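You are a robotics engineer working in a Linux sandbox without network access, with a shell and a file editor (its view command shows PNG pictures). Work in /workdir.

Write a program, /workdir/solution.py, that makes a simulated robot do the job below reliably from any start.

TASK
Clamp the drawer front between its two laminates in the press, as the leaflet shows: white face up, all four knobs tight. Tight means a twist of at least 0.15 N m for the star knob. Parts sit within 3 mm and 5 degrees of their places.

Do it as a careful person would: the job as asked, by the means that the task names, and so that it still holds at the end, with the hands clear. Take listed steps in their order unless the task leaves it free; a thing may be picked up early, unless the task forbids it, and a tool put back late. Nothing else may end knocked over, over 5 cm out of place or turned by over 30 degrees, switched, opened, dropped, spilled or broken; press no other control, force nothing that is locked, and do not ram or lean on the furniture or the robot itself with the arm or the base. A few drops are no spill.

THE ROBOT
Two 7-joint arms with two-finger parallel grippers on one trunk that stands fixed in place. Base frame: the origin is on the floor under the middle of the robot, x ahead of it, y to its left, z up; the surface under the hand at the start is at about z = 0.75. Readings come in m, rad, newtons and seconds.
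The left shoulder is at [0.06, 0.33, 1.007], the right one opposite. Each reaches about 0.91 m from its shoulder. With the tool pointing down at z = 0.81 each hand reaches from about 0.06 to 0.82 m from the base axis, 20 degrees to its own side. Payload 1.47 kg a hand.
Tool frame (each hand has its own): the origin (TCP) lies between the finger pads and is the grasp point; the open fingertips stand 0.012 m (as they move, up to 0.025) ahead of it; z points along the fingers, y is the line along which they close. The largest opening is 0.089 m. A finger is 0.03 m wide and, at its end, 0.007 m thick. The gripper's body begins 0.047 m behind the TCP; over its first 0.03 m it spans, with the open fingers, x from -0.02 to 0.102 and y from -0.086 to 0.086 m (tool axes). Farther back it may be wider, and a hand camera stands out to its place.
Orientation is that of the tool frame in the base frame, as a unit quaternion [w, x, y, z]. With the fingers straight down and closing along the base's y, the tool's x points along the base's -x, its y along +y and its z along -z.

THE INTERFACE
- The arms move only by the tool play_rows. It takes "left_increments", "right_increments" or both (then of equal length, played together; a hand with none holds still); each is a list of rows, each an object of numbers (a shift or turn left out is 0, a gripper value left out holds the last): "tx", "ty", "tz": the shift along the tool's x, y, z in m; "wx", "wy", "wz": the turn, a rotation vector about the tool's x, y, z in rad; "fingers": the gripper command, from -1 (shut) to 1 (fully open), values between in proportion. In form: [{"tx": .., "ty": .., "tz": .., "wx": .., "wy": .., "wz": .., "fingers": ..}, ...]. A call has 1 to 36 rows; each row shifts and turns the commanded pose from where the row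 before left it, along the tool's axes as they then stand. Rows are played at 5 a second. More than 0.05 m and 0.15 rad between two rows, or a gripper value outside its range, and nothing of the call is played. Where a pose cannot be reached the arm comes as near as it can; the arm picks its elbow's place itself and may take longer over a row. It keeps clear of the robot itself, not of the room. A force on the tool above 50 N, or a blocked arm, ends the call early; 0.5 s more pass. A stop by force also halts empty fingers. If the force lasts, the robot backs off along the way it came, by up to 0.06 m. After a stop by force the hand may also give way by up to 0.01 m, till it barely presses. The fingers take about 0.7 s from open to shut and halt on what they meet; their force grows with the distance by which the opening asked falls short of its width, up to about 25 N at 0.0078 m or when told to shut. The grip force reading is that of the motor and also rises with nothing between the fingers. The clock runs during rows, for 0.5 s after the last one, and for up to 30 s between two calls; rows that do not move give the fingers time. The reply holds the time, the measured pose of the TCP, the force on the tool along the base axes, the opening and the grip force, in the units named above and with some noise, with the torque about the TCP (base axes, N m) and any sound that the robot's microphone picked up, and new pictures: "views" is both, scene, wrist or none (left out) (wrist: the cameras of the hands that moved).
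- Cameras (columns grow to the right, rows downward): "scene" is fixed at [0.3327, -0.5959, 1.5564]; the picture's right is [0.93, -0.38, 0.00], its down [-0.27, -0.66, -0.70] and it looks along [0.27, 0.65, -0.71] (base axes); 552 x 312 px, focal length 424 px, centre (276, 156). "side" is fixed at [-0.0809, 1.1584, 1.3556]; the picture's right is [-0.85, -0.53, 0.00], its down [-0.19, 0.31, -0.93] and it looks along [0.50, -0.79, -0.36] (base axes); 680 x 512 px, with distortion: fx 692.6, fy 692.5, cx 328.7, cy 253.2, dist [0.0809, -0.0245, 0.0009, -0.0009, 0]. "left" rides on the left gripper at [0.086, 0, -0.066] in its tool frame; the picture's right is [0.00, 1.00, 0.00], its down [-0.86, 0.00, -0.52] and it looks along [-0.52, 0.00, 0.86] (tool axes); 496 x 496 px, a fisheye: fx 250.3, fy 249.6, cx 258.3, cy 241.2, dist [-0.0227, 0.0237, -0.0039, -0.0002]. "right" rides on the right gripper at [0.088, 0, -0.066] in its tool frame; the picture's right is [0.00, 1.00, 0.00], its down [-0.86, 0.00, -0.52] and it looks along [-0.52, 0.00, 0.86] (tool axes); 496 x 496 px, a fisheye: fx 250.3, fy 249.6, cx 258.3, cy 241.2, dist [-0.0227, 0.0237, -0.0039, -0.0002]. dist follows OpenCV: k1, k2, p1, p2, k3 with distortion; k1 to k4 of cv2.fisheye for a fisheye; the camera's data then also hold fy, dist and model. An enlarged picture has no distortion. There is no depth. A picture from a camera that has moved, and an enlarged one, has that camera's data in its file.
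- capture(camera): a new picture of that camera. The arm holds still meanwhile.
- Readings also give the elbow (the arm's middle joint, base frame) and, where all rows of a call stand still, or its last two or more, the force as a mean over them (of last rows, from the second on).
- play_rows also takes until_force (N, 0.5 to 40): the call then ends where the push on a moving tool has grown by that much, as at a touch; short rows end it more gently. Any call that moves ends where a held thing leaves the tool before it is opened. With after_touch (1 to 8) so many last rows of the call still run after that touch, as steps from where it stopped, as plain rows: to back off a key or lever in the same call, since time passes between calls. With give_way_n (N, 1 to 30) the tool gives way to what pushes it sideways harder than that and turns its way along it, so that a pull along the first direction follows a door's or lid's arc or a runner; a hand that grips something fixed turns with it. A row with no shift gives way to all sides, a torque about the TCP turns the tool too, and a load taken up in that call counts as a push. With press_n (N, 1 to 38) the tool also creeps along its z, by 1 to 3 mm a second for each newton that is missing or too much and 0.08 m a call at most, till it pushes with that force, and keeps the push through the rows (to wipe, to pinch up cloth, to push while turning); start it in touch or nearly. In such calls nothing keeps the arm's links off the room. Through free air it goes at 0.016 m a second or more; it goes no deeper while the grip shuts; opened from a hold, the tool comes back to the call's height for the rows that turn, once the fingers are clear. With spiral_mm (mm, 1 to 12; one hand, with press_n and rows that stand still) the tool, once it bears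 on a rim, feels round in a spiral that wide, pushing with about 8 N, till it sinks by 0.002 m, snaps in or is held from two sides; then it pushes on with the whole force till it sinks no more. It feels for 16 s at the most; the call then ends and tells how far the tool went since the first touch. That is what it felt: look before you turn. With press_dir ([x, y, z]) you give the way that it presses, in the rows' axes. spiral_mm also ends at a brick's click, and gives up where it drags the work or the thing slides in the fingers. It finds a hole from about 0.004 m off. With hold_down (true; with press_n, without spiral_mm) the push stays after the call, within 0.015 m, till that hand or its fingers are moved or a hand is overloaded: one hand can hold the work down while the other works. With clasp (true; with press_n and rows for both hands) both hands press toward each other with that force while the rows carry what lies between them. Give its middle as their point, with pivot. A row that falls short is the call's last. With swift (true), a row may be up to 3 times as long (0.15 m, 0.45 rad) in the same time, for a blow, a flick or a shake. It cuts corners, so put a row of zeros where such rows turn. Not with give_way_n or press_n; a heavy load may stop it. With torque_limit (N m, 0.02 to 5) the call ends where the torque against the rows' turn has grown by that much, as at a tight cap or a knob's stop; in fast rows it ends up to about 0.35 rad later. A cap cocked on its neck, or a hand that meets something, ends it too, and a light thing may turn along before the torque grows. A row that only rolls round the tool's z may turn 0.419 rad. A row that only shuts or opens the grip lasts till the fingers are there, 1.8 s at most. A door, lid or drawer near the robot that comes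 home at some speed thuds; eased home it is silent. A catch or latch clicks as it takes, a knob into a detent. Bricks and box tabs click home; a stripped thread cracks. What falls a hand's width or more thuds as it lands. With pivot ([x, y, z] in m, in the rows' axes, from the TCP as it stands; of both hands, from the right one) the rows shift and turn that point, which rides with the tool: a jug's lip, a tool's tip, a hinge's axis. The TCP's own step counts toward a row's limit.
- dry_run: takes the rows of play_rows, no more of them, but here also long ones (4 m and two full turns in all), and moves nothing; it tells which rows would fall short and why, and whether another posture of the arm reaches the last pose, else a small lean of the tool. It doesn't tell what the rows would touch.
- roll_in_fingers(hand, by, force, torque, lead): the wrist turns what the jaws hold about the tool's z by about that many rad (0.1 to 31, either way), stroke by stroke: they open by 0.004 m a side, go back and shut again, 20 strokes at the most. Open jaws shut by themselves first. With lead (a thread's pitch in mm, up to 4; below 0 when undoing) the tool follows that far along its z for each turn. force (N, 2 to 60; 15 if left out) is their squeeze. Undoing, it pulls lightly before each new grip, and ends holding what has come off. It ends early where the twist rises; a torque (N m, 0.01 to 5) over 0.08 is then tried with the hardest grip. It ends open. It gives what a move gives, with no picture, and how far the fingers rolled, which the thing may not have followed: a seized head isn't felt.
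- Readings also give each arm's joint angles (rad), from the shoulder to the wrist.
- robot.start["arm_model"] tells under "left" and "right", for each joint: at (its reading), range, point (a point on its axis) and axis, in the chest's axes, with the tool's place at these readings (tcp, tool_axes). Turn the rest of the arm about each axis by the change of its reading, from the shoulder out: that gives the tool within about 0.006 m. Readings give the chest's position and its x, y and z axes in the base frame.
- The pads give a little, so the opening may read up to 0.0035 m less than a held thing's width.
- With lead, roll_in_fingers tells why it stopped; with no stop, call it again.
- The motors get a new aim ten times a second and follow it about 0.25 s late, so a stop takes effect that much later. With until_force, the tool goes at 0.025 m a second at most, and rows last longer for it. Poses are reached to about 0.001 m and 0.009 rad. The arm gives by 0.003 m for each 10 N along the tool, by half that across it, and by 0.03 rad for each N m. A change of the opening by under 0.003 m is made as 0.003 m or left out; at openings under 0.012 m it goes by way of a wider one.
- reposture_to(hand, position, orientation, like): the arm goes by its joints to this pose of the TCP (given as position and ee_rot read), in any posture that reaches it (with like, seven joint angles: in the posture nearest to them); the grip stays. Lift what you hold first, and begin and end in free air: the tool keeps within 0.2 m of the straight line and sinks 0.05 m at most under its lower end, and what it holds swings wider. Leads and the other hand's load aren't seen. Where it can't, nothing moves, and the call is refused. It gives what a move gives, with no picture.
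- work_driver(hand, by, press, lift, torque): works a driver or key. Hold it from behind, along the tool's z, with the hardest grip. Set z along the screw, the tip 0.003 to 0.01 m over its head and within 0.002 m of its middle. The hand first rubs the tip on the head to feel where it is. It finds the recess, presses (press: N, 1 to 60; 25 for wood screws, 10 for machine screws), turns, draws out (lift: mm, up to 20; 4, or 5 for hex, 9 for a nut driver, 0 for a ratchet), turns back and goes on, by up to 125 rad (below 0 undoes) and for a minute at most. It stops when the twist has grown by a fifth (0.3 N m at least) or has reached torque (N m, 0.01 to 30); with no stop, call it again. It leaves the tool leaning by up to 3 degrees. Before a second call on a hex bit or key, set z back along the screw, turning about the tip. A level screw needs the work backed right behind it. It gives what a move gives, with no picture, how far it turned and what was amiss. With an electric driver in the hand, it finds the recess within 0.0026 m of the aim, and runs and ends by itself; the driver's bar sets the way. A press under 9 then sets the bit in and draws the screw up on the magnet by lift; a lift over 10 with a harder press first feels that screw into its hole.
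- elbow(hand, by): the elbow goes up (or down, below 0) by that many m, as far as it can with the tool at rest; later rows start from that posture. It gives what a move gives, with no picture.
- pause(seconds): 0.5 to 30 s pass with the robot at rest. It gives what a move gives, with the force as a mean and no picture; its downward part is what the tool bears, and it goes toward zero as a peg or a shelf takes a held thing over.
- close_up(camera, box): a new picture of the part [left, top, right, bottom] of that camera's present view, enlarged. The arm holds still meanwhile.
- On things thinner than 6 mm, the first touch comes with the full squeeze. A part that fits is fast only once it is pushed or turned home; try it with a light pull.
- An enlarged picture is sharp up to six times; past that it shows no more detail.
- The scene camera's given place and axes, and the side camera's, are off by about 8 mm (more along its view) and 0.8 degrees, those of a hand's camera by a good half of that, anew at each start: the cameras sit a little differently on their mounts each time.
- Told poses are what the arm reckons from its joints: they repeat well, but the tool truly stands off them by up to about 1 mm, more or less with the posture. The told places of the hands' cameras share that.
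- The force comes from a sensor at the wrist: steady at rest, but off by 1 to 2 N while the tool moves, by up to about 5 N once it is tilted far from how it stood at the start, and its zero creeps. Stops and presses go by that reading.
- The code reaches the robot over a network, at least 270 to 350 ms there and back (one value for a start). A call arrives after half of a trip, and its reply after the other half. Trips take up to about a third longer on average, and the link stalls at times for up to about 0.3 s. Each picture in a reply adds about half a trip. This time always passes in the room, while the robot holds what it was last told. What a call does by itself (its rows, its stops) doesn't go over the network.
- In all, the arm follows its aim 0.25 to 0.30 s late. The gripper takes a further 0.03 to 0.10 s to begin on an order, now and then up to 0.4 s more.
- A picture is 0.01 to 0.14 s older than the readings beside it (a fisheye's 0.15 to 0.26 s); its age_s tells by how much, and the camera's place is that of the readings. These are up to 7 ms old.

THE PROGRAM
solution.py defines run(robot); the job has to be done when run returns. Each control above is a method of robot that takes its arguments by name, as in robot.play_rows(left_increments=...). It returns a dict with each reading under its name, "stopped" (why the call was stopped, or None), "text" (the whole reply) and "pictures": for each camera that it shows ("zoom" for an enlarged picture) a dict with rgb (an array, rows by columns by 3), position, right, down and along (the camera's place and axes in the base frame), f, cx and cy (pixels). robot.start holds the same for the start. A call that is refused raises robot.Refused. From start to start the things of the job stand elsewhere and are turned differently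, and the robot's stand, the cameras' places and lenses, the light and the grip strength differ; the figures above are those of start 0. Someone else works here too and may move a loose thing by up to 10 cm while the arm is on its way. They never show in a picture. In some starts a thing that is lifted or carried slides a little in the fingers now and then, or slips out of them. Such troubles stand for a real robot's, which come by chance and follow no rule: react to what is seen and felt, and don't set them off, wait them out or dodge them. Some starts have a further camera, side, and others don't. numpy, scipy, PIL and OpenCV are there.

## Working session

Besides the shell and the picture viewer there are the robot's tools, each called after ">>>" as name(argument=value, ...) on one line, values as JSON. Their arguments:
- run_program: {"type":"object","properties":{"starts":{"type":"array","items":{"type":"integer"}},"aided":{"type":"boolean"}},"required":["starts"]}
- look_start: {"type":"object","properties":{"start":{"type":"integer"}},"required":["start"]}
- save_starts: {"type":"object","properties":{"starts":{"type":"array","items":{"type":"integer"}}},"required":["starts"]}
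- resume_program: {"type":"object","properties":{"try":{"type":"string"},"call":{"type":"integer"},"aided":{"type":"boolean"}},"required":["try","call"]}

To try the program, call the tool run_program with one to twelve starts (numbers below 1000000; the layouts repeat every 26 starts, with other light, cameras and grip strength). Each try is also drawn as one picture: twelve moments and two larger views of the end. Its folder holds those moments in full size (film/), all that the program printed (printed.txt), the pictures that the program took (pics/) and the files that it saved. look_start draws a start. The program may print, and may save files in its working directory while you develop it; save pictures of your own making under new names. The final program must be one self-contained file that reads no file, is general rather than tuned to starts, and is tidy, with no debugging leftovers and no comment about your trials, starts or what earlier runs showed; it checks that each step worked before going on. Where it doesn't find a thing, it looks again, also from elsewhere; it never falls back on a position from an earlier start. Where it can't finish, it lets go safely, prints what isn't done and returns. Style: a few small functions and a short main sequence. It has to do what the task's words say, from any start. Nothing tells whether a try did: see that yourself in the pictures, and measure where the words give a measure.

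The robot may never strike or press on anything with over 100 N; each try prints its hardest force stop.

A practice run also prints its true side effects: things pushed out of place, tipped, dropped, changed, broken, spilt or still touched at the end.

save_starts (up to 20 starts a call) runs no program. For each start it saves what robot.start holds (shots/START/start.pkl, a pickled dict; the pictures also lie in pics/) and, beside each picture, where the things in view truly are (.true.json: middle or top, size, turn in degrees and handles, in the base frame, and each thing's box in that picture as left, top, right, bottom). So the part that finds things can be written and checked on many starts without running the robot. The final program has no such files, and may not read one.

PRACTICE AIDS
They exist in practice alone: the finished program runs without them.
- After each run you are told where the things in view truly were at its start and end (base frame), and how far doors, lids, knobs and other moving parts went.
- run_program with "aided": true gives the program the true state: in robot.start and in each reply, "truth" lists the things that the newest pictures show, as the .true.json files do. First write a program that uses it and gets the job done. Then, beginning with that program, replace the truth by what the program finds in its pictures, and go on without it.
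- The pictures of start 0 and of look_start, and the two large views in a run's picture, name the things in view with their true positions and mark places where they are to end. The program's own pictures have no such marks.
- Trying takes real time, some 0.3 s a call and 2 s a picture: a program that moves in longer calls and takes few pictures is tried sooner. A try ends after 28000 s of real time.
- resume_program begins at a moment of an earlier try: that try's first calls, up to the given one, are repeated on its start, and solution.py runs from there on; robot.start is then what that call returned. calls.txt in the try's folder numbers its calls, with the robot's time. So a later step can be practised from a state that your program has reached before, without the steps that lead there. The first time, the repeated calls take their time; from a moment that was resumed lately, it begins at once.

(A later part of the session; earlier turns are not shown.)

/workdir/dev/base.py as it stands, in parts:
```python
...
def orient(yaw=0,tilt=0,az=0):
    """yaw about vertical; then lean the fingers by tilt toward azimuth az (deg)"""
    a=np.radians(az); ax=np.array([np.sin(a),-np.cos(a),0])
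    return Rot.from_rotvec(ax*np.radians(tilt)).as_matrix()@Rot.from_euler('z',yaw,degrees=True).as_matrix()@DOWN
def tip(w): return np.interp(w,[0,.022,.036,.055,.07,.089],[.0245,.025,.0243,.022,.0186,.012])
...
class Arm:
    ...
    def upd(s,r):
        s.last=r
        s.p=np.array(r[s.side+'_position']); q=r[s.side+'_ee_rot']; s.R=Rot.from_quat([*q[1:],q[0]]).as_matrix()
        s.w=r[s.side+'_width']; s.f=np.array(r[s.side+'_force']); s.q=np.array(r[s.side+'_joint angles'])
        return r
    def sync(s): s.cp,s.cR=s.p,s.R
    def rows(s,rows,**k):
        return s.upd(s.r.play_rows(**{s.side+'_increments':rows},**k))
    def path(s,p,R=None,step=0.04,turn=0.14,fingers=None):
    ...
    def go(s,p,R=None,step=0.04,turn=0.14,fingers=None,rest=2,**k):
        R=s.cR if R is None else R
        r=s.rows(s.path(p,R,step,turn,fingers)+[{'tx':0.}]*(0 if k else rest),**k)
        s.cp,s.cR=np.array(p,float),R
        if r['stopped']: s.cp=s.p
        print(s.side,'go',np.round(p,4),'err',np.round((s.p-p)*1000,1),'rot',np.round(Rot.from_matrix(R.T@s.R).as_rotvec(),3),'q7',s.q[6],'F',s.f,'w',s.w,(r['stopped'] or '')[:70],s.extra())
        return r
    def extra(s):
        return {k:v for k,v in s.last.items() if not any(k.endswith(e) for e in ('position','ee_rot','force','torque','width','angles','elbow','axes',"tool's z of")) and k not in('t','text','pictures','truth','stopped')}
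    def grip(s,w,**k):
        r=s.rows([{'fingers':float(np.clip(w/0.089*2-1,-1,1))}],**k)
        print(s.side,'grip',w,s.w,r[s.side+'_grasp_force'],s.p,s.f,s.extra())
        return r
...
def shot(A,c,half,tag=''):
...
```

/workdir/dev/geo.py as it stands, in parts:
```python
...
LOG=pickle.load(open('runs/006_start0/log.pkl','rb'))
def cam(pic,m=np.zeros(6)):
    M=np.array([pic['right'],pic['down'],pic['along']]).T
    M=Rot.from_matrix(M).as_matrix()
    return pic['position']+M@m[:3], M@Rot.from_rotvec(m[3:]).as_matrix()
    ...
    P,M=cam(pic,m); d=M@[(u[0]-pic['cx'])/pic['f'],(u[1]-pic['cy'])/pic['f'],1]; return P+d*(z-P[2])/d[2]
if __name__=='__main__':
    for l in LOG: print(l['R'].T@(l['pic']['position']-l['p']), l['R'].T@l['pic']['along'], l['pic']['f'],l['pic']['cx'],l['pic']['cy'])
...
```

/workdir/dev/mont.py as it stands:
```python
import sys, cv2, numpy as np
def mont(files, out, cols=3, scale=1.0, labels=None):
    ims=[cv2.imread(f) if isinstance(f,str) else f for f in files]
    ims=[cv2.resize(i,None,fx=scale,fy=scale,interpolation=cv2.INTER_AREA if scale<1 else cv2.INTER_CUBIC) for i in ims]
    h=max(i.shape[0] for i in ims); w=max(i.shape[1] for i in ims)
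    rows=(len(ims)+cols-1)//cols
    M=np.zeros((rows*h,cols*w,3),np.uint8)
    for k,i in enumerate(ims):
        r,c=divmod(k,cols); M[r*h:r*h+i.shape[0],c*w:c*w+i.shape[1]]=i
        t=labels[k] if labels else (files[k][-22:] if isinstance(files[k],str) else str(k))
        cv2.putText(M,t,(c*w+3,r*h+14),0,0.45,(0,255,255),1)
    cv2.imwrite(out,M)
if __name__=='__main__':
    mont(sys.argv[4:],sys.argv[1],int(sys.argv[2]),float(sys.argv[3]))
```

```bash
cd /workdir; grep -v -e "'centre': \[0.725, 0.[01]" -e "0.741, -0.228" -e "0.57, -0.231" -e "0.701, -0.17" -e "0.484, -0.178" runs/008_start0/printed.txt | cut -c1-330; tail -22 runs/008_start0/calls.txt; python3 dev/mont.py v/m1.png 4 0.8 $(ls runs/008_start0/pics/*zoom.png | tail -16)
```

```text
left go [0.45 0.35 0.95] err [0.  0.3 0.9] rot [-0.001 -0.001 -0.001] q7 -1.77 F [ 0.2 -0.5  0. ] w 0.0664  {}
right go [ 0.63  -0.114  0.92 ] err [ 0.1 -0.1 -0.3] rot [0.004 0.    0.   ] q7 -2.447 F [0.  0.  0.2] w 0.0448  {}
right go [ 0.63  -0.114  0.86 ] err [-0.1  0.4 -0.3] rot [0.004 0.    0.   ] q7 -2.414 F [-0.1  0.   0.3] w 0.0448  {}
   truth {'name': 'clamping bar', 'centre': [0.63, -0.114, 0.777], 'size': [0.126, 0.022, 0.018], 'yaw': -177.0, 'tilt': 0, 'foot_top_z': [0.768, 0.786]}
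right go [ 0.63  -0.114  0.797] err [ 0.  -0.6 -0.1] rot [0.004 0.002 0.   ] q7 -2.379 F [ 0.2  0.  -0.2] w 0.0448  {}
right grip 0.0 0.022 25.0 [ 0.6301 -0.1147  0.797 ] [-0.1  0.   0.2] {}
right go [ 0.63  -0.114  0.92 ] err [-0.4  0.1 -0.3] rot [0.004 0.    0.   ] q7 -2.454 F [ 0.   0.1 -0.1] w 0.022  {}
right go [0.595 0.07  0.92 ] err [  7.8 -41.8  -0.3] rot [-0.006 -0.004 -0.006] q7 -2.079 F [-0.1  0.5 -0.2] w 0.022  {'right hand out of reach, approached as far as the arm can': 'row 4 (row 4: joint 1 at its end (1 is at the shoulder); short by 0.006 m and 0.0 rad)'}
right go [0.595 0.07  0.911] err [  8.3 -42.5  -0.1] rot [-0.004 -0.004 -0.006] q7 -2.073 F [ 0.1  0.2 -0.1] w 0.022  {}
   truth {'name': 'clamping bar', 'centre': [0.603, 0.028, 0.891], 'size': [0.126, 0.022, 0.018], 'yaw': -180.0, 'tilt': 1, 'foot_top_z': [0.882, 0.9]}
right go [0.595 0.07  0.863] err [  8.6 -42.4   1.4] rot [-0.006 -0.004 -0.006] q7 -2.051 F [0.  0.1 2.1] w 0.022  {}
right grip 0.034 0.034 0.1 [0.6037 0.0275 0.863 ] [-0.1 -0.1  0.2] {}
right go [0.595 0.07  0.93 ] err [  8.  -42.9  -5.3] rot [ 0.    -0.002 -0.006] q7 -2.086 F [0.5 0.6 0.1] w 0.034  {'right hand out of reach, approached as far as the arm can': 'row 2 (row 2: joint 1 at its end (1 is at the shoulder); short by 0.006 m and 0.0 rad)'}
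   truth {'name': 'clamping bar', 'centre': [0.603, -0.009, 0.777], 'size': [0.126, 0.022, 0.018], 'yaw': -178.0, 'tilt': 180, 'foot_top_z': [0.768, 0.786]}
right go [ 0.605 -0.169  0.92 ] err [ 10.1 -43.2  -5.3] rot [-0.004  0.004 -0.011] q7 -0.745 F [0.  0.1 0.3] w 0.04  {}
right go [ 0.605 -0.169  0.84 ] err [  9.9 -42.7  -5.5] rot [-0.     0.003 -0.011] q7 -0.709 F [0.2 0.  0.1] w 0.04  {}
   truth {'name': 'steel spacer', 'centre': [0.605, -0.169, 0.773], 'size': [0.022, 0.022, 0.01], 'yaw': -76.0, 'tilt': 0, 'foot_top_z': [0.768, 0.778]}
right go [ 0.605  -0.169   0.7945] err [ 10.3 -42.8  -3. ] rot [-0.     0.003 -0.008] q7 -0.689 F [-1.6 -1.2  6. ] w 0.0408  {}
right grip 0.0 0.0 19.2 [ 0.6155 -0.2118  0.7918] [-1.8 -1.   7. ] {}
right go [ 0.605 -0.169  0.92 ] err [ 10.1 -42.6 -67.8] rot [-0.     0.003 -0.008] q7 -0.714 F [-0.2 -0.1 -0.3] w 0.0 stopped in row 3 (right hand): the held thing left the tool; the comma {'stopped in row 3 (right hand)': 'the held thing left the tool; the commanded pose is now the measured one'}
right go [0.547 0.07  0.92 ] err [-1.4 -3.9  0.6] rot [0.    0.004 0.01 ] q7 -1.909 F [ 0.3 -0.2  0.1] w 0.0  {'right hand out of reach, approached as far as the arm can': 'row 12 (row 12: joint 1 at its end (1 is at the shoulder); short by 0.003 m and 0.017 rad)'}
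right go [0.547  0.07   0.9085] err [-1.9 -3.5  0.4] rot [-0.002  0.004  0.01 ] q7 -1.901 F [0.  0.  0.1] w 0.0  {}
   truth {'name': 'steel spacer', 'centre': [0.605, -0.169, 0.773], 'size': [0.022, 0.022, 0.01], 'yaw': -76.0, 'tilt': 0, 'foot_top_z': [0.768, 0.778]}
right go [0.547  0.07   0.8785] err [-1.4 -3.7 23.4] rot [0.    0.004 0.012] q7 -1.897 F [-0.1  0.   0.7] w 0.0 stopped in row 6 (right hand): the force on the tool changed by as muc {'stopped in row 6 (right hand)': "the force on the tool changed by as much as was asked; the commanded pose now lies on the row's line, as far alo
right grip 0.034 0.034 0.0 [0.5455 0.0664 0.9018] [0.  0.1 0.2] {}
right go [0.547 0.07  0.93 ] err [ -0.8  -2.5 -15.6] rot [-0.002  0.002  0.012] q7 -1.899 F [0.  0.  0.1] w 0.034  {'right hand out of reach, approached as far as the arm can': 'row 1 (row 1: joint 1 at its end (1 is at the shoulder); short by 0.015 m and 0.0 rad)'}
   truth {'name': 'steel spacer', 'centre': [0.605, -0.169, 0.773], 'size': [0.022, 0.022, 0.01], 'yaw': -76.0, 'tilt': 0, 'foot_top_z': [0.768, 0.778]}
right go [ 0.4  -0.3   0.98] err [ -5.1  -0.6 -17. ] rot [-0.004  0.     0.008] q7 -2.08 F [-0.2  0.1  0.2] w 0.034  {}
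left go [0.695 0.22  0.92 ] err [0.5 0.5 0.8] rot [-0.002  0.004 -0.002] q7 -2.733 F [ 0.3 -0.6  0.4] w 0.0532  {}
left go [0.725 0.22  0.85 ] err [0.5 1.1 0.6] rot [-0.002  0.004 -0.002] q7 -2.742 F [ 0.4 -0.4  0.5] w 0.0532  {}
   truth {'name': 'star knob', 'centre': [0.725, 0.22, 0.779], 'size': [0.038, 0.038, 0.022], 'yaw': -90.0, 'tilt': 0, 'foot_top_z': [0.768, 0.79]}
left go [0.725  0.22   0.8004] err [0.  0.5 1. ] rot [-0.002  0.004 -0.002] q7 -2.724 F [ 0.5 -0.5  0.5] w 0.0532  {}
left grip 0.0 0.038 24.9 [0.725  0.2205 0.8016] [ 0.2 -0.5  0.3] {}
   truth {'name': 'star knob', 'centre': [0.725, 0.22, 0.779], 'size': [0.038, 0.038, 0.022], 'yaw': -90.0, 'tilt': 0, 'foot_top_z': [0.768, 0.79]}
left go [0.725 0.22  0.85 ] err [0.2 1.1 1.1] rot [-0.002  0.004 -0.002] q7 -2.744 F [ 0.  -0.5  0.1] w 0.038  {}
left go [0.695 0.22  0.92 ] err [0.4 0.6 1.3] rot [-0.002  0.002 -0.002] q7 -2.723 F [ 0.3 -0.5  0. ] w 0.038  {}
left go [0.547 0.07  0.92 ] err [0.4 0.3 0.9] rot [-0.001 -0.004  0.001] q7 -2.079 F [ 0.3 -0.5 -0.1] w 0.038  {}
left go [0.547  0.07   0.9144] err [0.2 0.8 0.1] rot [-0.001 -0.004  0.001] q7 -2.075 F [ 0.4 -0.4  0.3] w 0.038  {}
   truth {'name': 'star knob', 'centre': [0.548, 0.071, 0.892], 'size': [0.038, 0.038, 0.022], 'yaw': -70.0, 'tilt': 0, 'foot_top_z': [0.881, 0.904]}
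left go [0.547  0.07   0.9024] err [0.2 0.  8.3] rot [-0.001 -0.004  0.003] q7 -2.072 F [-0.9 -0.4  1.7] w 0.038 stopped in row 5 (left hand): the force on the tool changed by as much {'stopped in row 5 (left hand)': "the force on the tool changed by as much as was asked; the commanded pose now lies on the row's line, as far alo
   truth {'name': 'star knob', 'centre': [0.548, 0.07, 0.888], 'size': [0.038, 0.038, 0.022], 'yaw': -70.0, 'tilt': 0, 'foot_top_z': [0.877, 0.9]}
t: 208.1
left_position: [0.5472, 0.0701, 0.9096]
left_ee_rot: [0.003, -0.166, 0.986, 0.0]
left_force ... {'fingers rolled': 6.301, 'strokes': 3} [0.5472 0.0701 0.9096] 0.0568 [ 0.4 -0.2  0.5]
   truth {'name': 'star knob', 'centre': [0.547, 0.07, 0.88], 'size': [0.038, 0.038, 0.022], 'yaw': -70.0, 'tilt': 0, 'foot_top_z': [0.869, 0.891]}
t: 270.5
left_position: [0.5472, 0.0708, 0.9075]
left_ee_rot: [0.004, 0.355, 0.935, -0.006]
left_for ... {'fingers rolled': 16.755, 'strokes': 6} [0.5472 0.0708 0.9075] 0.0568 [ 0.4 -0.4  0.6]
   truth {'name': 'star knob', 'centre': [0.547, 0.07, 0.877], 'size': [0.038, 0.038, 0.022], 'yaw': 50.0, 'tilt': 0, 'foot_top_z': [0.866, 0.888]}
t: 339.9
left_position: [0.5471, 0.0701, 0.9056]
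left_ee_rot: [0.001, 0.032, 0.999, 0.002]
left_forc ... {'fingers rolled': 15.01, 'strokes': 7} [0.5471 0.0701 0.9056] 0.0568 [ 0.2 -0.5  0.3]
   truth {'name': 'star knob', 'centre': [0.547, 0.07, 0.874], 'size': [0.038, 0.038, 0.022], 'yaw': -126.0, 'tilt': 0, 'foot_top_z': [0.863, 0.885]}
t: 354.3
left_position: [0.5471, 0.0702, 0.9058]
left_ee_rot: [0.001, 0.205, 0.979, 0.002]
left_forc ... {'fingers rolled': 0.192, 'strokes': 2} [0.5471 0.0702 0.9058] 0.056 [ 0.3 -0.3  0.4]
   truth {'name': 'star knob', 'centre': [0.547, 0.07, 0.874], 'size': [0.038, 0.038, 0.022], 'yaw': -128.0, 'tilt': 0, 'foot_top_z': [0.863, 0.885]}
t: 375.2
left_position: [0.5472, 0.0702, 0.906]
left_ee_rot: [-0.001, 0.975, -0.222, 0.0]
left_force ... {'fingers rolled': 0.017, 'strokes': 2} [0.5472 0.0702 0.906 ] 0.0552 [ 0.3 -0.6  0.3]
   truth {'name': 'star knob', 'centre': [0.547, 0.07, 0.874], 'size': [0.038, 0.038, 0.022], 'yaw': -129.0, 'tilt': 0, 'foot_top_z': [0.863, 0.885]}
94 164.6 s play_rows
95 164.9 s close_up
96 167.9 s play_rows
97 169.8 s play_rows
98 170.2 s close_up
99 171.9 s play_rows
100 173.5 s play_rows
101 176.0 s play_rows
102 177.4 s play_rows
103 177.7 s close_up
104 179.7 s play_rows
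105 180.1 s close_up
106 208.1 s roll_in_fingers
107 208.4 s close_up
108 270.5 s roll_in_fingers
109 270.8 s close_up
110 339.9 s roll_in_fingers
111 340.2 s close_up
112 354.3 s roll_in_fingers
113 354.6 s close_up
114 375.2 s roll_in_fingers
115 375.5 s close_up
```

View /workdir/v/m1.png

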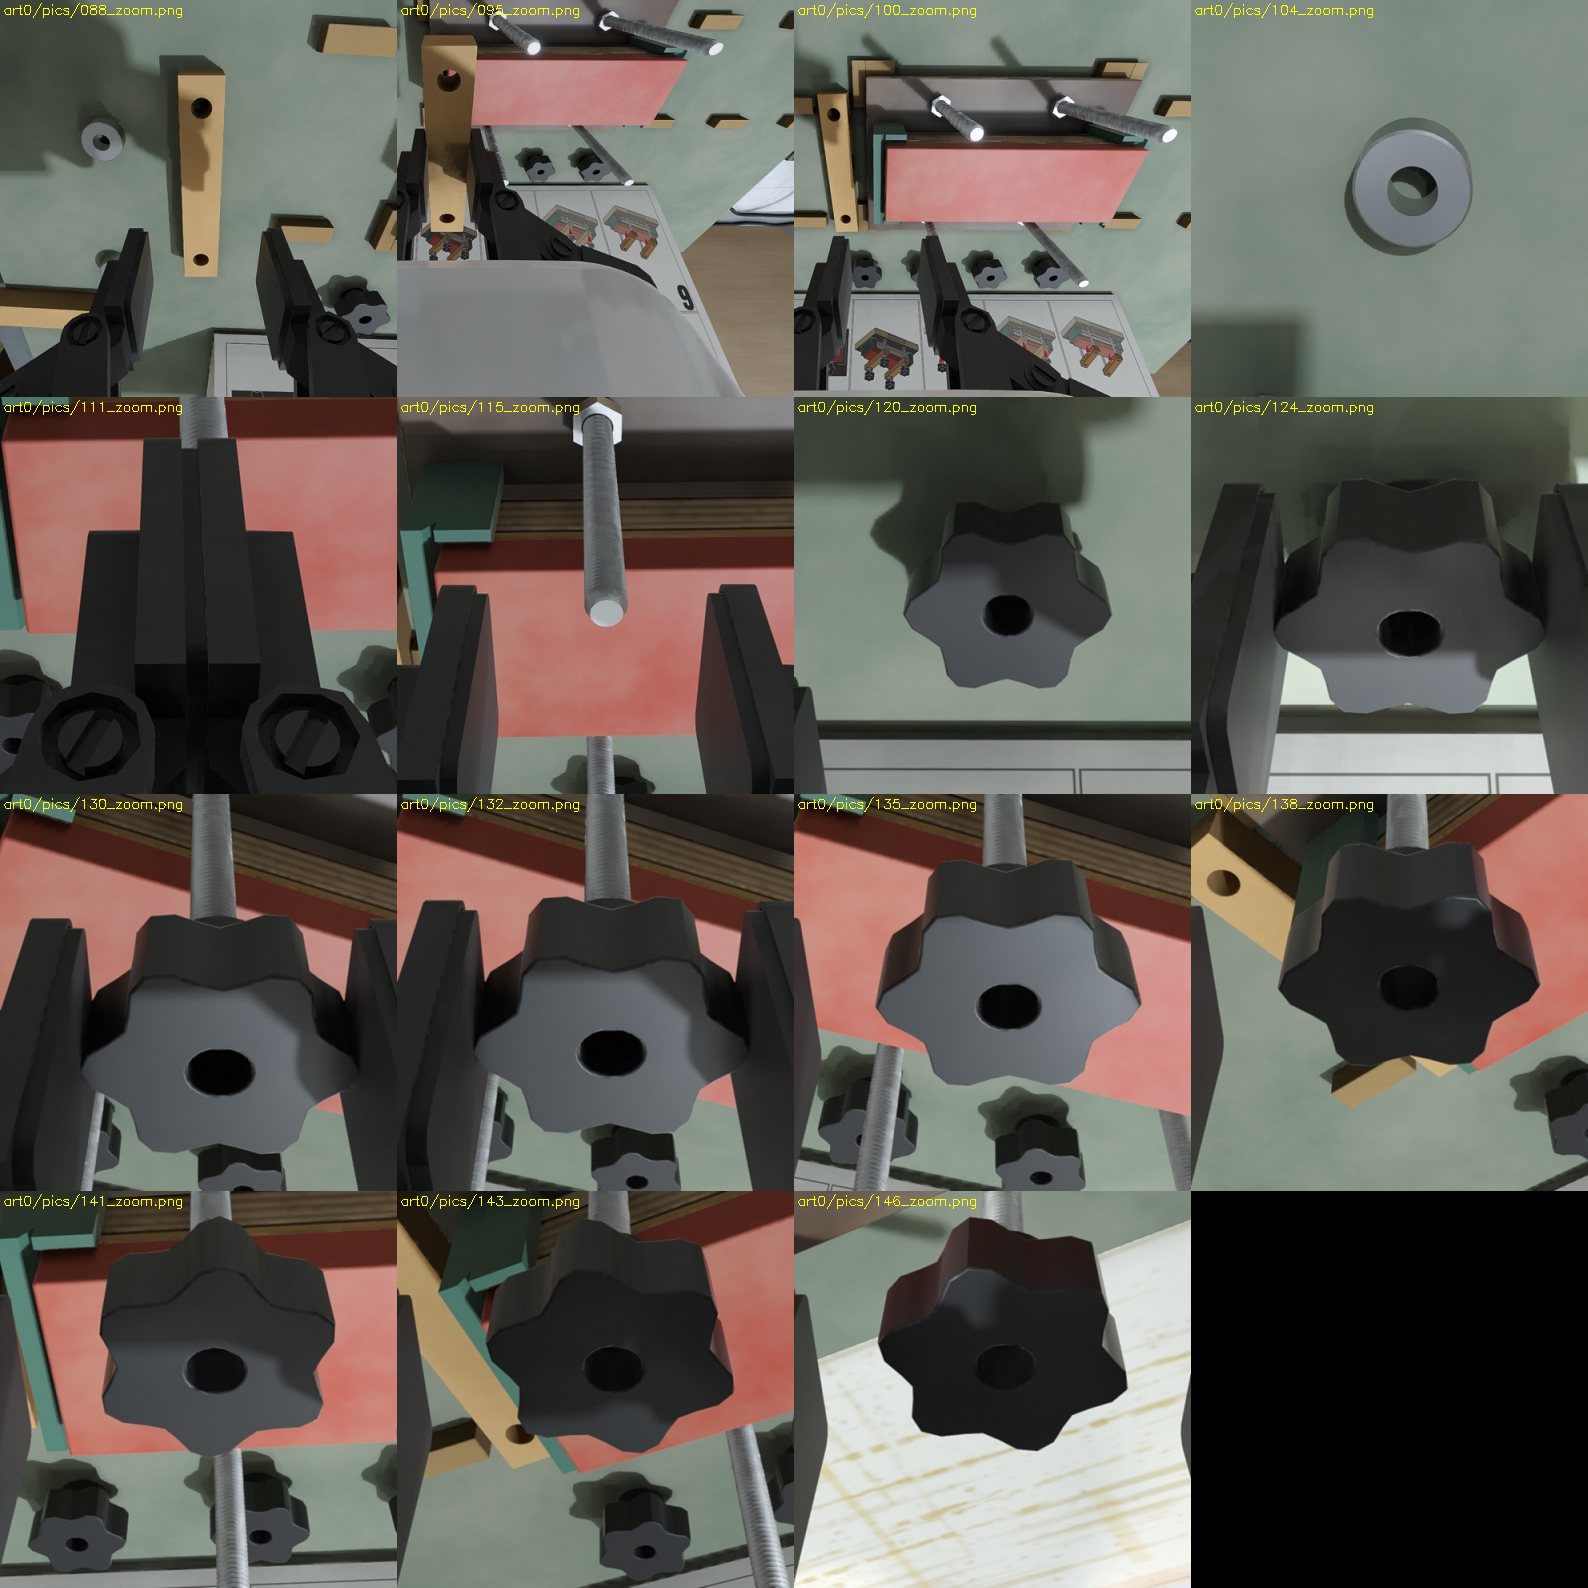

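```bash
cd /workdir; cat > dev/g2.py <<'E'
import sys; sys.path.insert(0,'dev')
from geo import *
from mont import mont
import json
m=np.array([-0.0021,0.0037,0.0092,0.0048,0.0031,-0.0033])
def fish(pic,X,m):
    P,M=cam(pic,m); x=(X-P)@M
    if pic.get('model')!='fisheye': return x[...,:2]/x[...,2:]*pic['f']+[pic['cx'],pic['cy']]
    r=np.linalg.norm(x[...,:2],axis=-1); t=np.arctan2(r,x[...,2]); k=pic['dist']; d=t*(1+k[0]*t**2+k[1]*t**4+k[2]*t**6+k[3]*t**8)
    return x[...,:2]*(d/r)[...,None]*[pic['f'],pic['fy']]+[pic['cx'],pic['cy']]
def ortho(pic,x0,x1,y0,y1,z,s,m=m,grid=0.05):
    X,Y=np.meshgrid(np.arange(x0,x1,s),np.arange(y0,y1,s),indexing='ij'); u=fish(pic,np.stack([X,Y,0*X+z],-1),m).astype(np.float32)
    im=cv2.remap(pic['rgb'][...,::-1].copy(),u[...,0],u[...,1],cv2.INTER_CUBIC)
    for g in np.arange(np.ceil(x0/grid)*grid,x1,grid): i=int(round((g-x0)/s)); im[i:i+1,::4]=(0,0,255); cv2.putText(im,'%.3f'%g,(0,i),0,.35,(0,255,255))
    for g in np.arange(np.ceil(y0/grid)*grid,y1,grid): i=int(round((g-y0)/s)); im[::4,i:i+1]=(0,0,255); cv2.putText(im,'%.3f'%g,(i,24),0,.35,(0,255,255))
    return im
def load(f):
    p=json.load(open(f[:-3]+'json')); p={k:(np.array(v) if isinstance(v,list) else v) for k,v in p.items()}; p['rgb']=cv2.imread(f)[...,::-1]; return p
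if __name__=='__main__':
    a=ortho(load('runs/004_start0/pics/002_left.png'),0.40,1.0,-0.35,0.6,0.768,0.0008)
    b=ortho(LOG[14]['pic'],0.70,0.75,0.195,0.245,0.79,0.0001,grid=0.01)
    L7=pickle.load(open('runs/007_start0/log.pkl','rb'))
    c=ortho(L7[10]['pic'],0.50,0.72,0.30,0.52,0.778,0.00044,grid=0.02)
    cv2.imwrite('v/m1.png',a); mont([b,c],'v/m2.png',2)
E
python3 dev/g2.py; python3 - <<'E'
import json,glob
for f in glob.glob('/workdir/shots/*/pics/*.true.json'):
    for t in json.load(open(f))['things']:
        if not any(k in t['name'] for k in ('laminate','plywood','block','bar','spacer','knob')): print(f[15:18],t['name'],t['centre'],t['size'],t['yaw'])
E
```

```text
22/ glue spreader [0.575, 0.805, 1.021] [0.132, 0.05, 0.001] -65.0
22/ used sanding disc [0.535, 0.655, 0.851] [0.1, 0.1, 0.001] -90.0
22/ glue spreader [0.575, 0.805, 1.021] [0.132, 0.05, 0.001] -65.0
22/ used sanding disc [0.535, 0.655, 0.851] [0.1, 0.1, 0.001] -90.0
22/ glue spreader [0.575, 0.805, 1.021] [0.132, 0.05, 0.001] -65.0
22/ used sanding disc [0.535, 0.655, 0.851] [0.1, 0.1, 0.001] -90.0
22/ glue spreader [0.575, 0.805, 1.021] [0.132, 0.05, 0.001] -65.0
22/ used sanding disc [0.535, 0.655, 0.851] [0.1, 0.1, 0.001] -90.0
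```

View /workdir/v/m1.png

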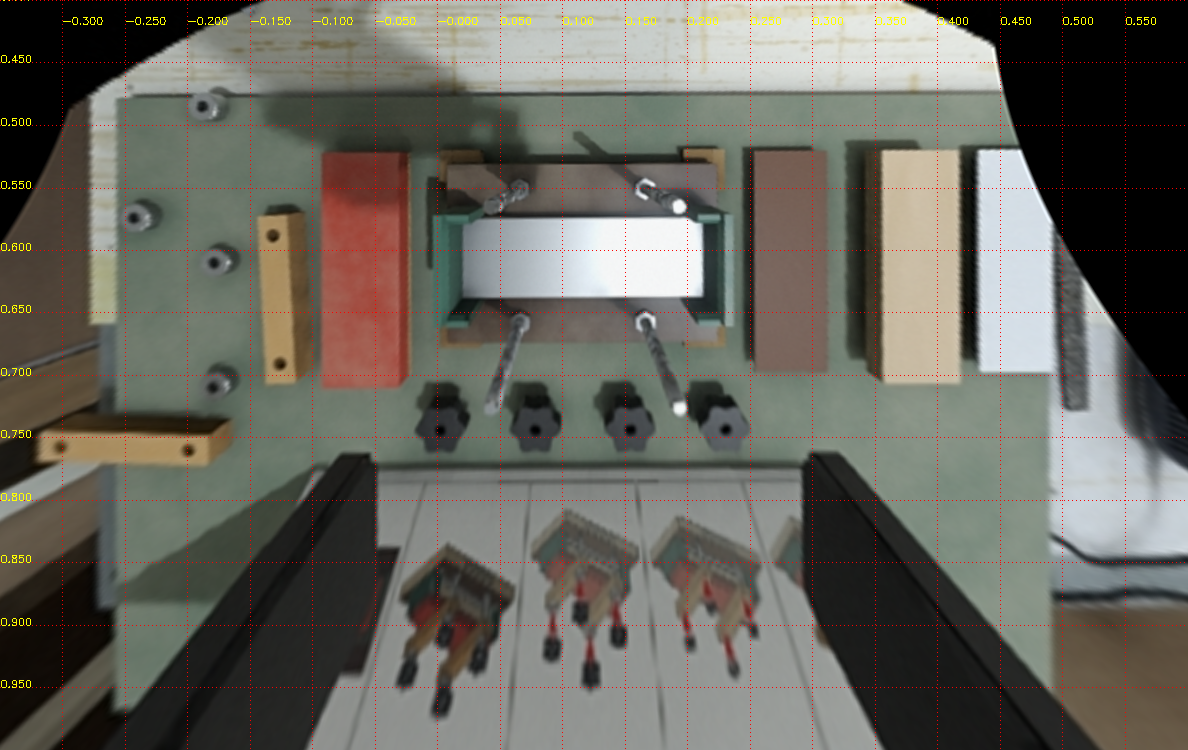

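View /workdir/v/m2.png

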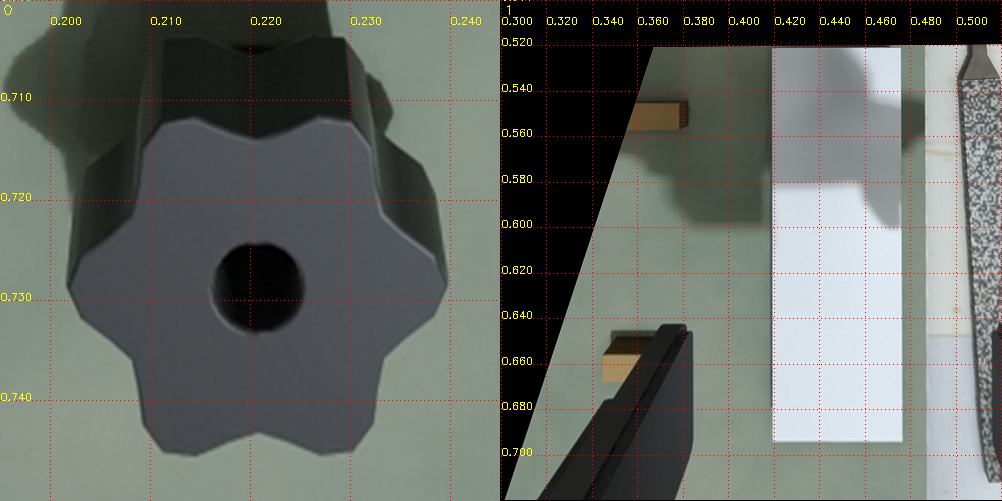

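```bash
cd /workdir; cat > dev/e1.py <<'E'
import time
def rep(A,p,yaw,like):
    R=orient(yaw); q=Rot.from_matrix(R).as_quat()
    r=A.upd(A.r.reposture_to(hand=A.side,position=list(map(float,p)),orientation=[q[3],*q[:3]],like=like)); A.cp,A.cR=np.array(p,float),R
    print('REP',A.p,A.q,r['t'],A.extra())
def run(robot):
    L=Arm(robot,'left'); Rr=Arm(robot,'right')
    P=np.array([0.595,0.115])
    rep(L,[0.5,0.35,0.98],90,[0,0.2,0,1.8,0,1.1,-1.5])
    rep(Rr,[0.55,-0.2,0.98],-90,[0.2,0.2,0,1.8,0,1.1,-1.5])
    A=Rr
    c=np.array([0.63,-0.114]); zg=0.768+.004+tip(.022)
    A.go([*c,0.92],orient(183.1),fingers=0); A.go([*c,0.86]); print(A.q)
    A.go([*c,zg],step=0.01,until_force=8); A.grip(0.0)
    A.go([*c,0.92]); c=P+[0,-.045]; A.go([*c,0.92],orient(180)); A.go([*c,0.882+.004+tip(.022)]); shot(A,[*c,0.89],130,'bar');print(A.q)
    for i in range(3):
        A.upd(robot.pause(seconds=0.5)); print('pause',(A.p-A.cp)*1000)
    for d in ([.0003,0,0],[.0003,0,0],[0,.0003,0],[-.0006,-.0003,0]):
        A.go(A.cp+d)
    A.go([*c,0.836+.004+tip(.022)-.002],step=0.003,until_force=5);A.grip(0.034); A.go([*c,0.93]); shot(A,[*c,0.85],130,'bar')
    c=np.array([0.605,-0.169]); zg=0.768+.0015+tip(.022)
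    A.go([*c,0.92],orient(-90),fingers=-0.1); A.go([*c,0.84]); print(A.q)
    A.go([*c,zg],step=0.01,until_force=8); A.grip(0.0)
    A.go([*c,0.92]); c=P+[-.048,-.045]; A.go([*c,0.92],orient(-90)); A.go([*c,0.882+.0015+tip(.022)]); shot(A,[*c,0.885],50,'spacer'); print(A.q)
    for d in ([.001,0],[.002,0],[-.001,0],[-.002,0],[0,.001],[0,.002],[0,-.001],[0,-.002],[.003,0]):
        A.go([*c+d,0.881+.0015+tip(.022)]); 
        A.go([*c+d,0.872+.0015+tip(.022)],step=0.002,until_force=4); print('OFFSET',d,'bottom',A.p[2]-.0015-tip(.022), A.f); A.cp=np.array([*c+d,A.p[2]])
        if d!=[.003,0]: A.go([*c+d,0.881+.0015+tip(.022)])
    r=A.rows([{'tx':0}]*5,press_n=8,spiral_mm=4); print(r['text']); A.sync()
    A.grip(0.034); A.go([*c,0.93]); shot(A,[*c,0.86],60,'spacer')
    A.go([0.42,0.0,0.9]);print(A.q); A.go([0.42,0.0,0.79]);print(A.q);A.go([0.42,0.0,0.9]);print(A.q); A.go([0.7,-0.2,0.9]);print(A.q);A.go([0.4,-0.4,1.0]);print(A.q);A.go([0.6,-0.2,0.9]);print(A.q)
    A.upd(robot.elbow(hand='right',by=0.1));print('elbow',A.q,A.p,A.extra())
    A.go([0.4,-0.4,1.0])
    A=L
    c=np.array([0.725,0.22]); zg=0.768+.008+tip(.035)
    A.go([*c-[.03,0],0.92],orient(30),fingers=0.1); A.go([*c,0.85]); print(A.q)
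    A.go([*c,zg],step=0.01,until_force=8); A.grip(0.0)
    A.go([*c,0.85]); A.go([*c-[.03,0],0.92]);c=P+[-.048,-.045]; A.go([*c,0.92],orient(90)); A.go([*c,0.882+.008+tip(.035)]); shot(A,[*c,0.885],60,'knob')
    for i in range(3):
        A.go([*A.cp[:2],0.864+.008+tip(.035)],step=0.002,until_force=4)
    A.grip(0.05); A.go([*c,0.93]); shot(A,[*c,0.885],60,'knob')
    A.go([*c,0.871+.008+tip(.035)])
    for i in range(3):
        t=time.time()
        r=A.upd(robot.roll_in_fingers(hand='left',by=31,force=15,torque=0.25,lead=1.25)); print(r['stopped'],'|',[l for l in r['text'].split('\n') if not l.startswith(('right_','left_','chest'))],A.p,A.w,A.f,time.time()-t); A.sync()
        shot(A,[*c,0.885],60,'knob')
E
cat dev/base.py dev/e1.py > solution.py
```

```text
(no output)
```

>>> resume_program(try="runs/007_start0", call=64, aided=true)

```text
start 0: the program ran to its end; ended at 442 s after 89 calls; force stops 0; side effects: none; picture: runs/009_start0/film.png
truly, at the start (base frame, m): brown backing laminate middle [0.605, 0.275, 0.779], turned 0.0 degrees; plywood drawer front middle [0.605, 0.361, 0.785], turned 0.0 degrees; white face laminate middle [0.605, 0.447, 0.779], turned 0.0 degrees; red pressing block middle [0.605, -0.045, 0.787], turned 0.0 degrees; clamping bar middle [0.63, -0.114, 0.777], turned -177.0 degrees; clamping bar middle [0.741, -0.228, 0.777], turned -92.0 degrees; steel spacer middle [0.484, -0.178, 0.773], turned -32.0 degrees; steel spacer middle [0.605, -0.169, 0.773], turned -76.0 degrees; steel spacer middle [0.57, -0.231, 0.773], turned -142.0 degrees; steel spacer middle [0.701, -0.17, 0.773], turned 70.0 degrees; star knob middle [0.725, 0.22, 0.779], turned -90.0 degrees; star knob middle [0.725,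 0.15, 0.779], turned -90.0 degrees; star knob middle [0.725, 0.08, 0.779], turned -90.0 degrees; star knob middle [0.725, 0.01, 0.779], turned -90.0 degrees; laminate chip middle [0.39, -0.165, 0.751], turned -30.0 degrees; laminate press middle [0.595, 0.115, 0.823], turned -90.0 degrees
truly, at the end (base frame, m): brown backing laminate middle [0.595, 0.115, 0.8], turned 90.0 degrees; plywood drawer front middle [0.594, 0.114, 0.809], turned 90.0 degrees; white face laminate middle [0.595, 0.115, 0.817], turned 90.0 degrees; red pressing block middle [0.595, 0.114, 0.826], turned -90.0 degrees; clamping bar middle [0.594, 0.07, 0.848], turned -179.0 degrees; clamping bar middle [0.741, -0.228, 0.777], turned -92.0 degrees; steel spacer middle [0.484, -0.178, 0.773], turned -32.0 degrees; steel spacer middle [0.546, 0.069, 0.857], turned -67.0 degrees; steel spacer middle [0.57, -0.231, 0.773], turned -142.0 degrees; steel spacer middle [0.701, -0.17, 0.773], turned 70.0 degrees; star knob middle [0.547, 0.07, 0.873], turned -35.0 degrees; star knob middle [0.725, 0.15, 0.779], turned -90.0 degrees; star knob middle [0.725, 0.08, 0.779], turned -90.0 degrees; star knob middle [0.725, 0.01, 0.779], turned -90.0 degrees; laminate press middle [0.595, 0.115, 0.823], turned -90.0 degrees; press kit board middle [0.72, 0.115, 0.764], turned -90.0 degrees
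truly, parts that move: grinder pad turns from 0 (shut) to 360 (open) degrees: 0 at the start, 0 to 0 on the way, 0 at the end
'centre': [0.725, 0.01, 0.779], 'size': [0.038, 0.038, 0.022], 'yaw': -90.0, 'tilt': 0, 'foot_top_z': [0.768, 0.79]}
left go [0.547  0.07   0.9034] err [-0.9  0.1 -0.4] rot [0.    0.    0.003] q7 -1.047 F [ 0.5 -0.6  0.6] w 0.0496  {}
None | ['t: 322.9', 'fingers rolled: 17.453', 'strokes: 7'] [0.5477 0.0696 0.9009] 0.0564 [ 0.5 -0.4  0.4] 140.8266053199768
   truth {'name': 'star knob', 'centre': [0.546, 0.07, 0.878], 'size': [0.038, 0.038, 0.022], 'yaw': 41.0, 'tilt': 0, 'foot_top_z': [0.867, 0.889]}
   truth {'name': 'star knob', 'centre': [0.725, 0.15, 0.779], 'size': [0.038, 0.038, 0.022], 'yaw': -90.0, 'tilt': 0, 'foot_top_z': [0.768, 0.79]}
   truth {'name': 'star knob', 'centre': [0.725, 0.08, 0.779], 'size': [0.038, 0.038, 0.022], 'yaw': -90.0, 'tilt': 0, 'foot_top_z': [0.768, 0.79]}
   truth {'name': 'star knob', 'centre': [0.725, 0.01, 0.779], 'size': [0.038, 0.038, 0.022], 'yaw': -90.0, 'tilt': 0, 'foot_top_z': [0.768, 0.79]}
None | ['t: 384.5', 'fingers rolled: 16.232', 'strokes: 6'] [0.5474 0.0698 0.8974] 0.056 [ 0.2 -0.5 -0.2] 141.22616910934448
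   truth {'name': 'star knob', 'centre': [0.546, 0.07, 0.875], 'size': [0.038, 0.038, 0.022], 'yaw': -175.0, 'tilt': 0, 'foot_top_z': [0.864, 0.886]}
   truth {'name': 'star knob', 'centre': [0.725, 0.15, 0.779], 'size': [0.038, 0.038, 0.022], 'yaw': -90.0, 'tilt': 0, 'foot_top_z': [0.768, 0.79]}
   truth {'name': 'star knob', 'centre': [0.725, 0.08, 0.779], 'size': [0.038, 0.038, 0.022], 'yaw': -90.0, 'tilt': 0, 'foot_top_z': [0.768, 0.79]}
   truth {'name': 'star knob', 'centre': [0.725, 0.01, 0.779], 'size': [0.038, 0.038, 0.022], 'yaw': -90.0, 'tilt': 0, 'foot_top_z': [0.768, 0.79]}
the twist at the wrist rose to the torque asked for | ['t: 441.6', 'fingers rolled: 9.495', 'strokes: 6', 'stopped: the twist at the wrist rose to the torque asked for'] [0.5472 0.0702 0.8963] 0.0552 [ 0.1 -0.5 -0.3] 142.26356101036072
   truth {'name': 'star knob', 'centre': [0.547, 0.07, 0.873], 'size': [0.038, 0.038, 0.022], 'yaw': -35.0, 'tilt': 0, 'foot_top_z': [0.862, 0.884]}
   truth {'name': 'star knob', 'centre': [0.725, 0.15, 0.779], 'size': [0.038, 0.038, 0.022], 'yaw': -90.0, 'tilt': 0, 'foot_top_z': [0.768, 0.79]}
   truth {'name': 'star knob', 'centre': [0.725, 0.08, 0.779], 'size': [0.038, 0.038, 0.022], 'yaw': -90.0, 'tilt': 0, 'foot_top_z': [0.768, 0.79]}
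   truth {'name': 'star knob', 'centre': [0.725, 0.01, 0.779], 'size': [0.038, 0.038, 0.022], 'yaw': -90.0, 'tilt': 0, 'foot_top_z': [0.768, 0.79]}
```

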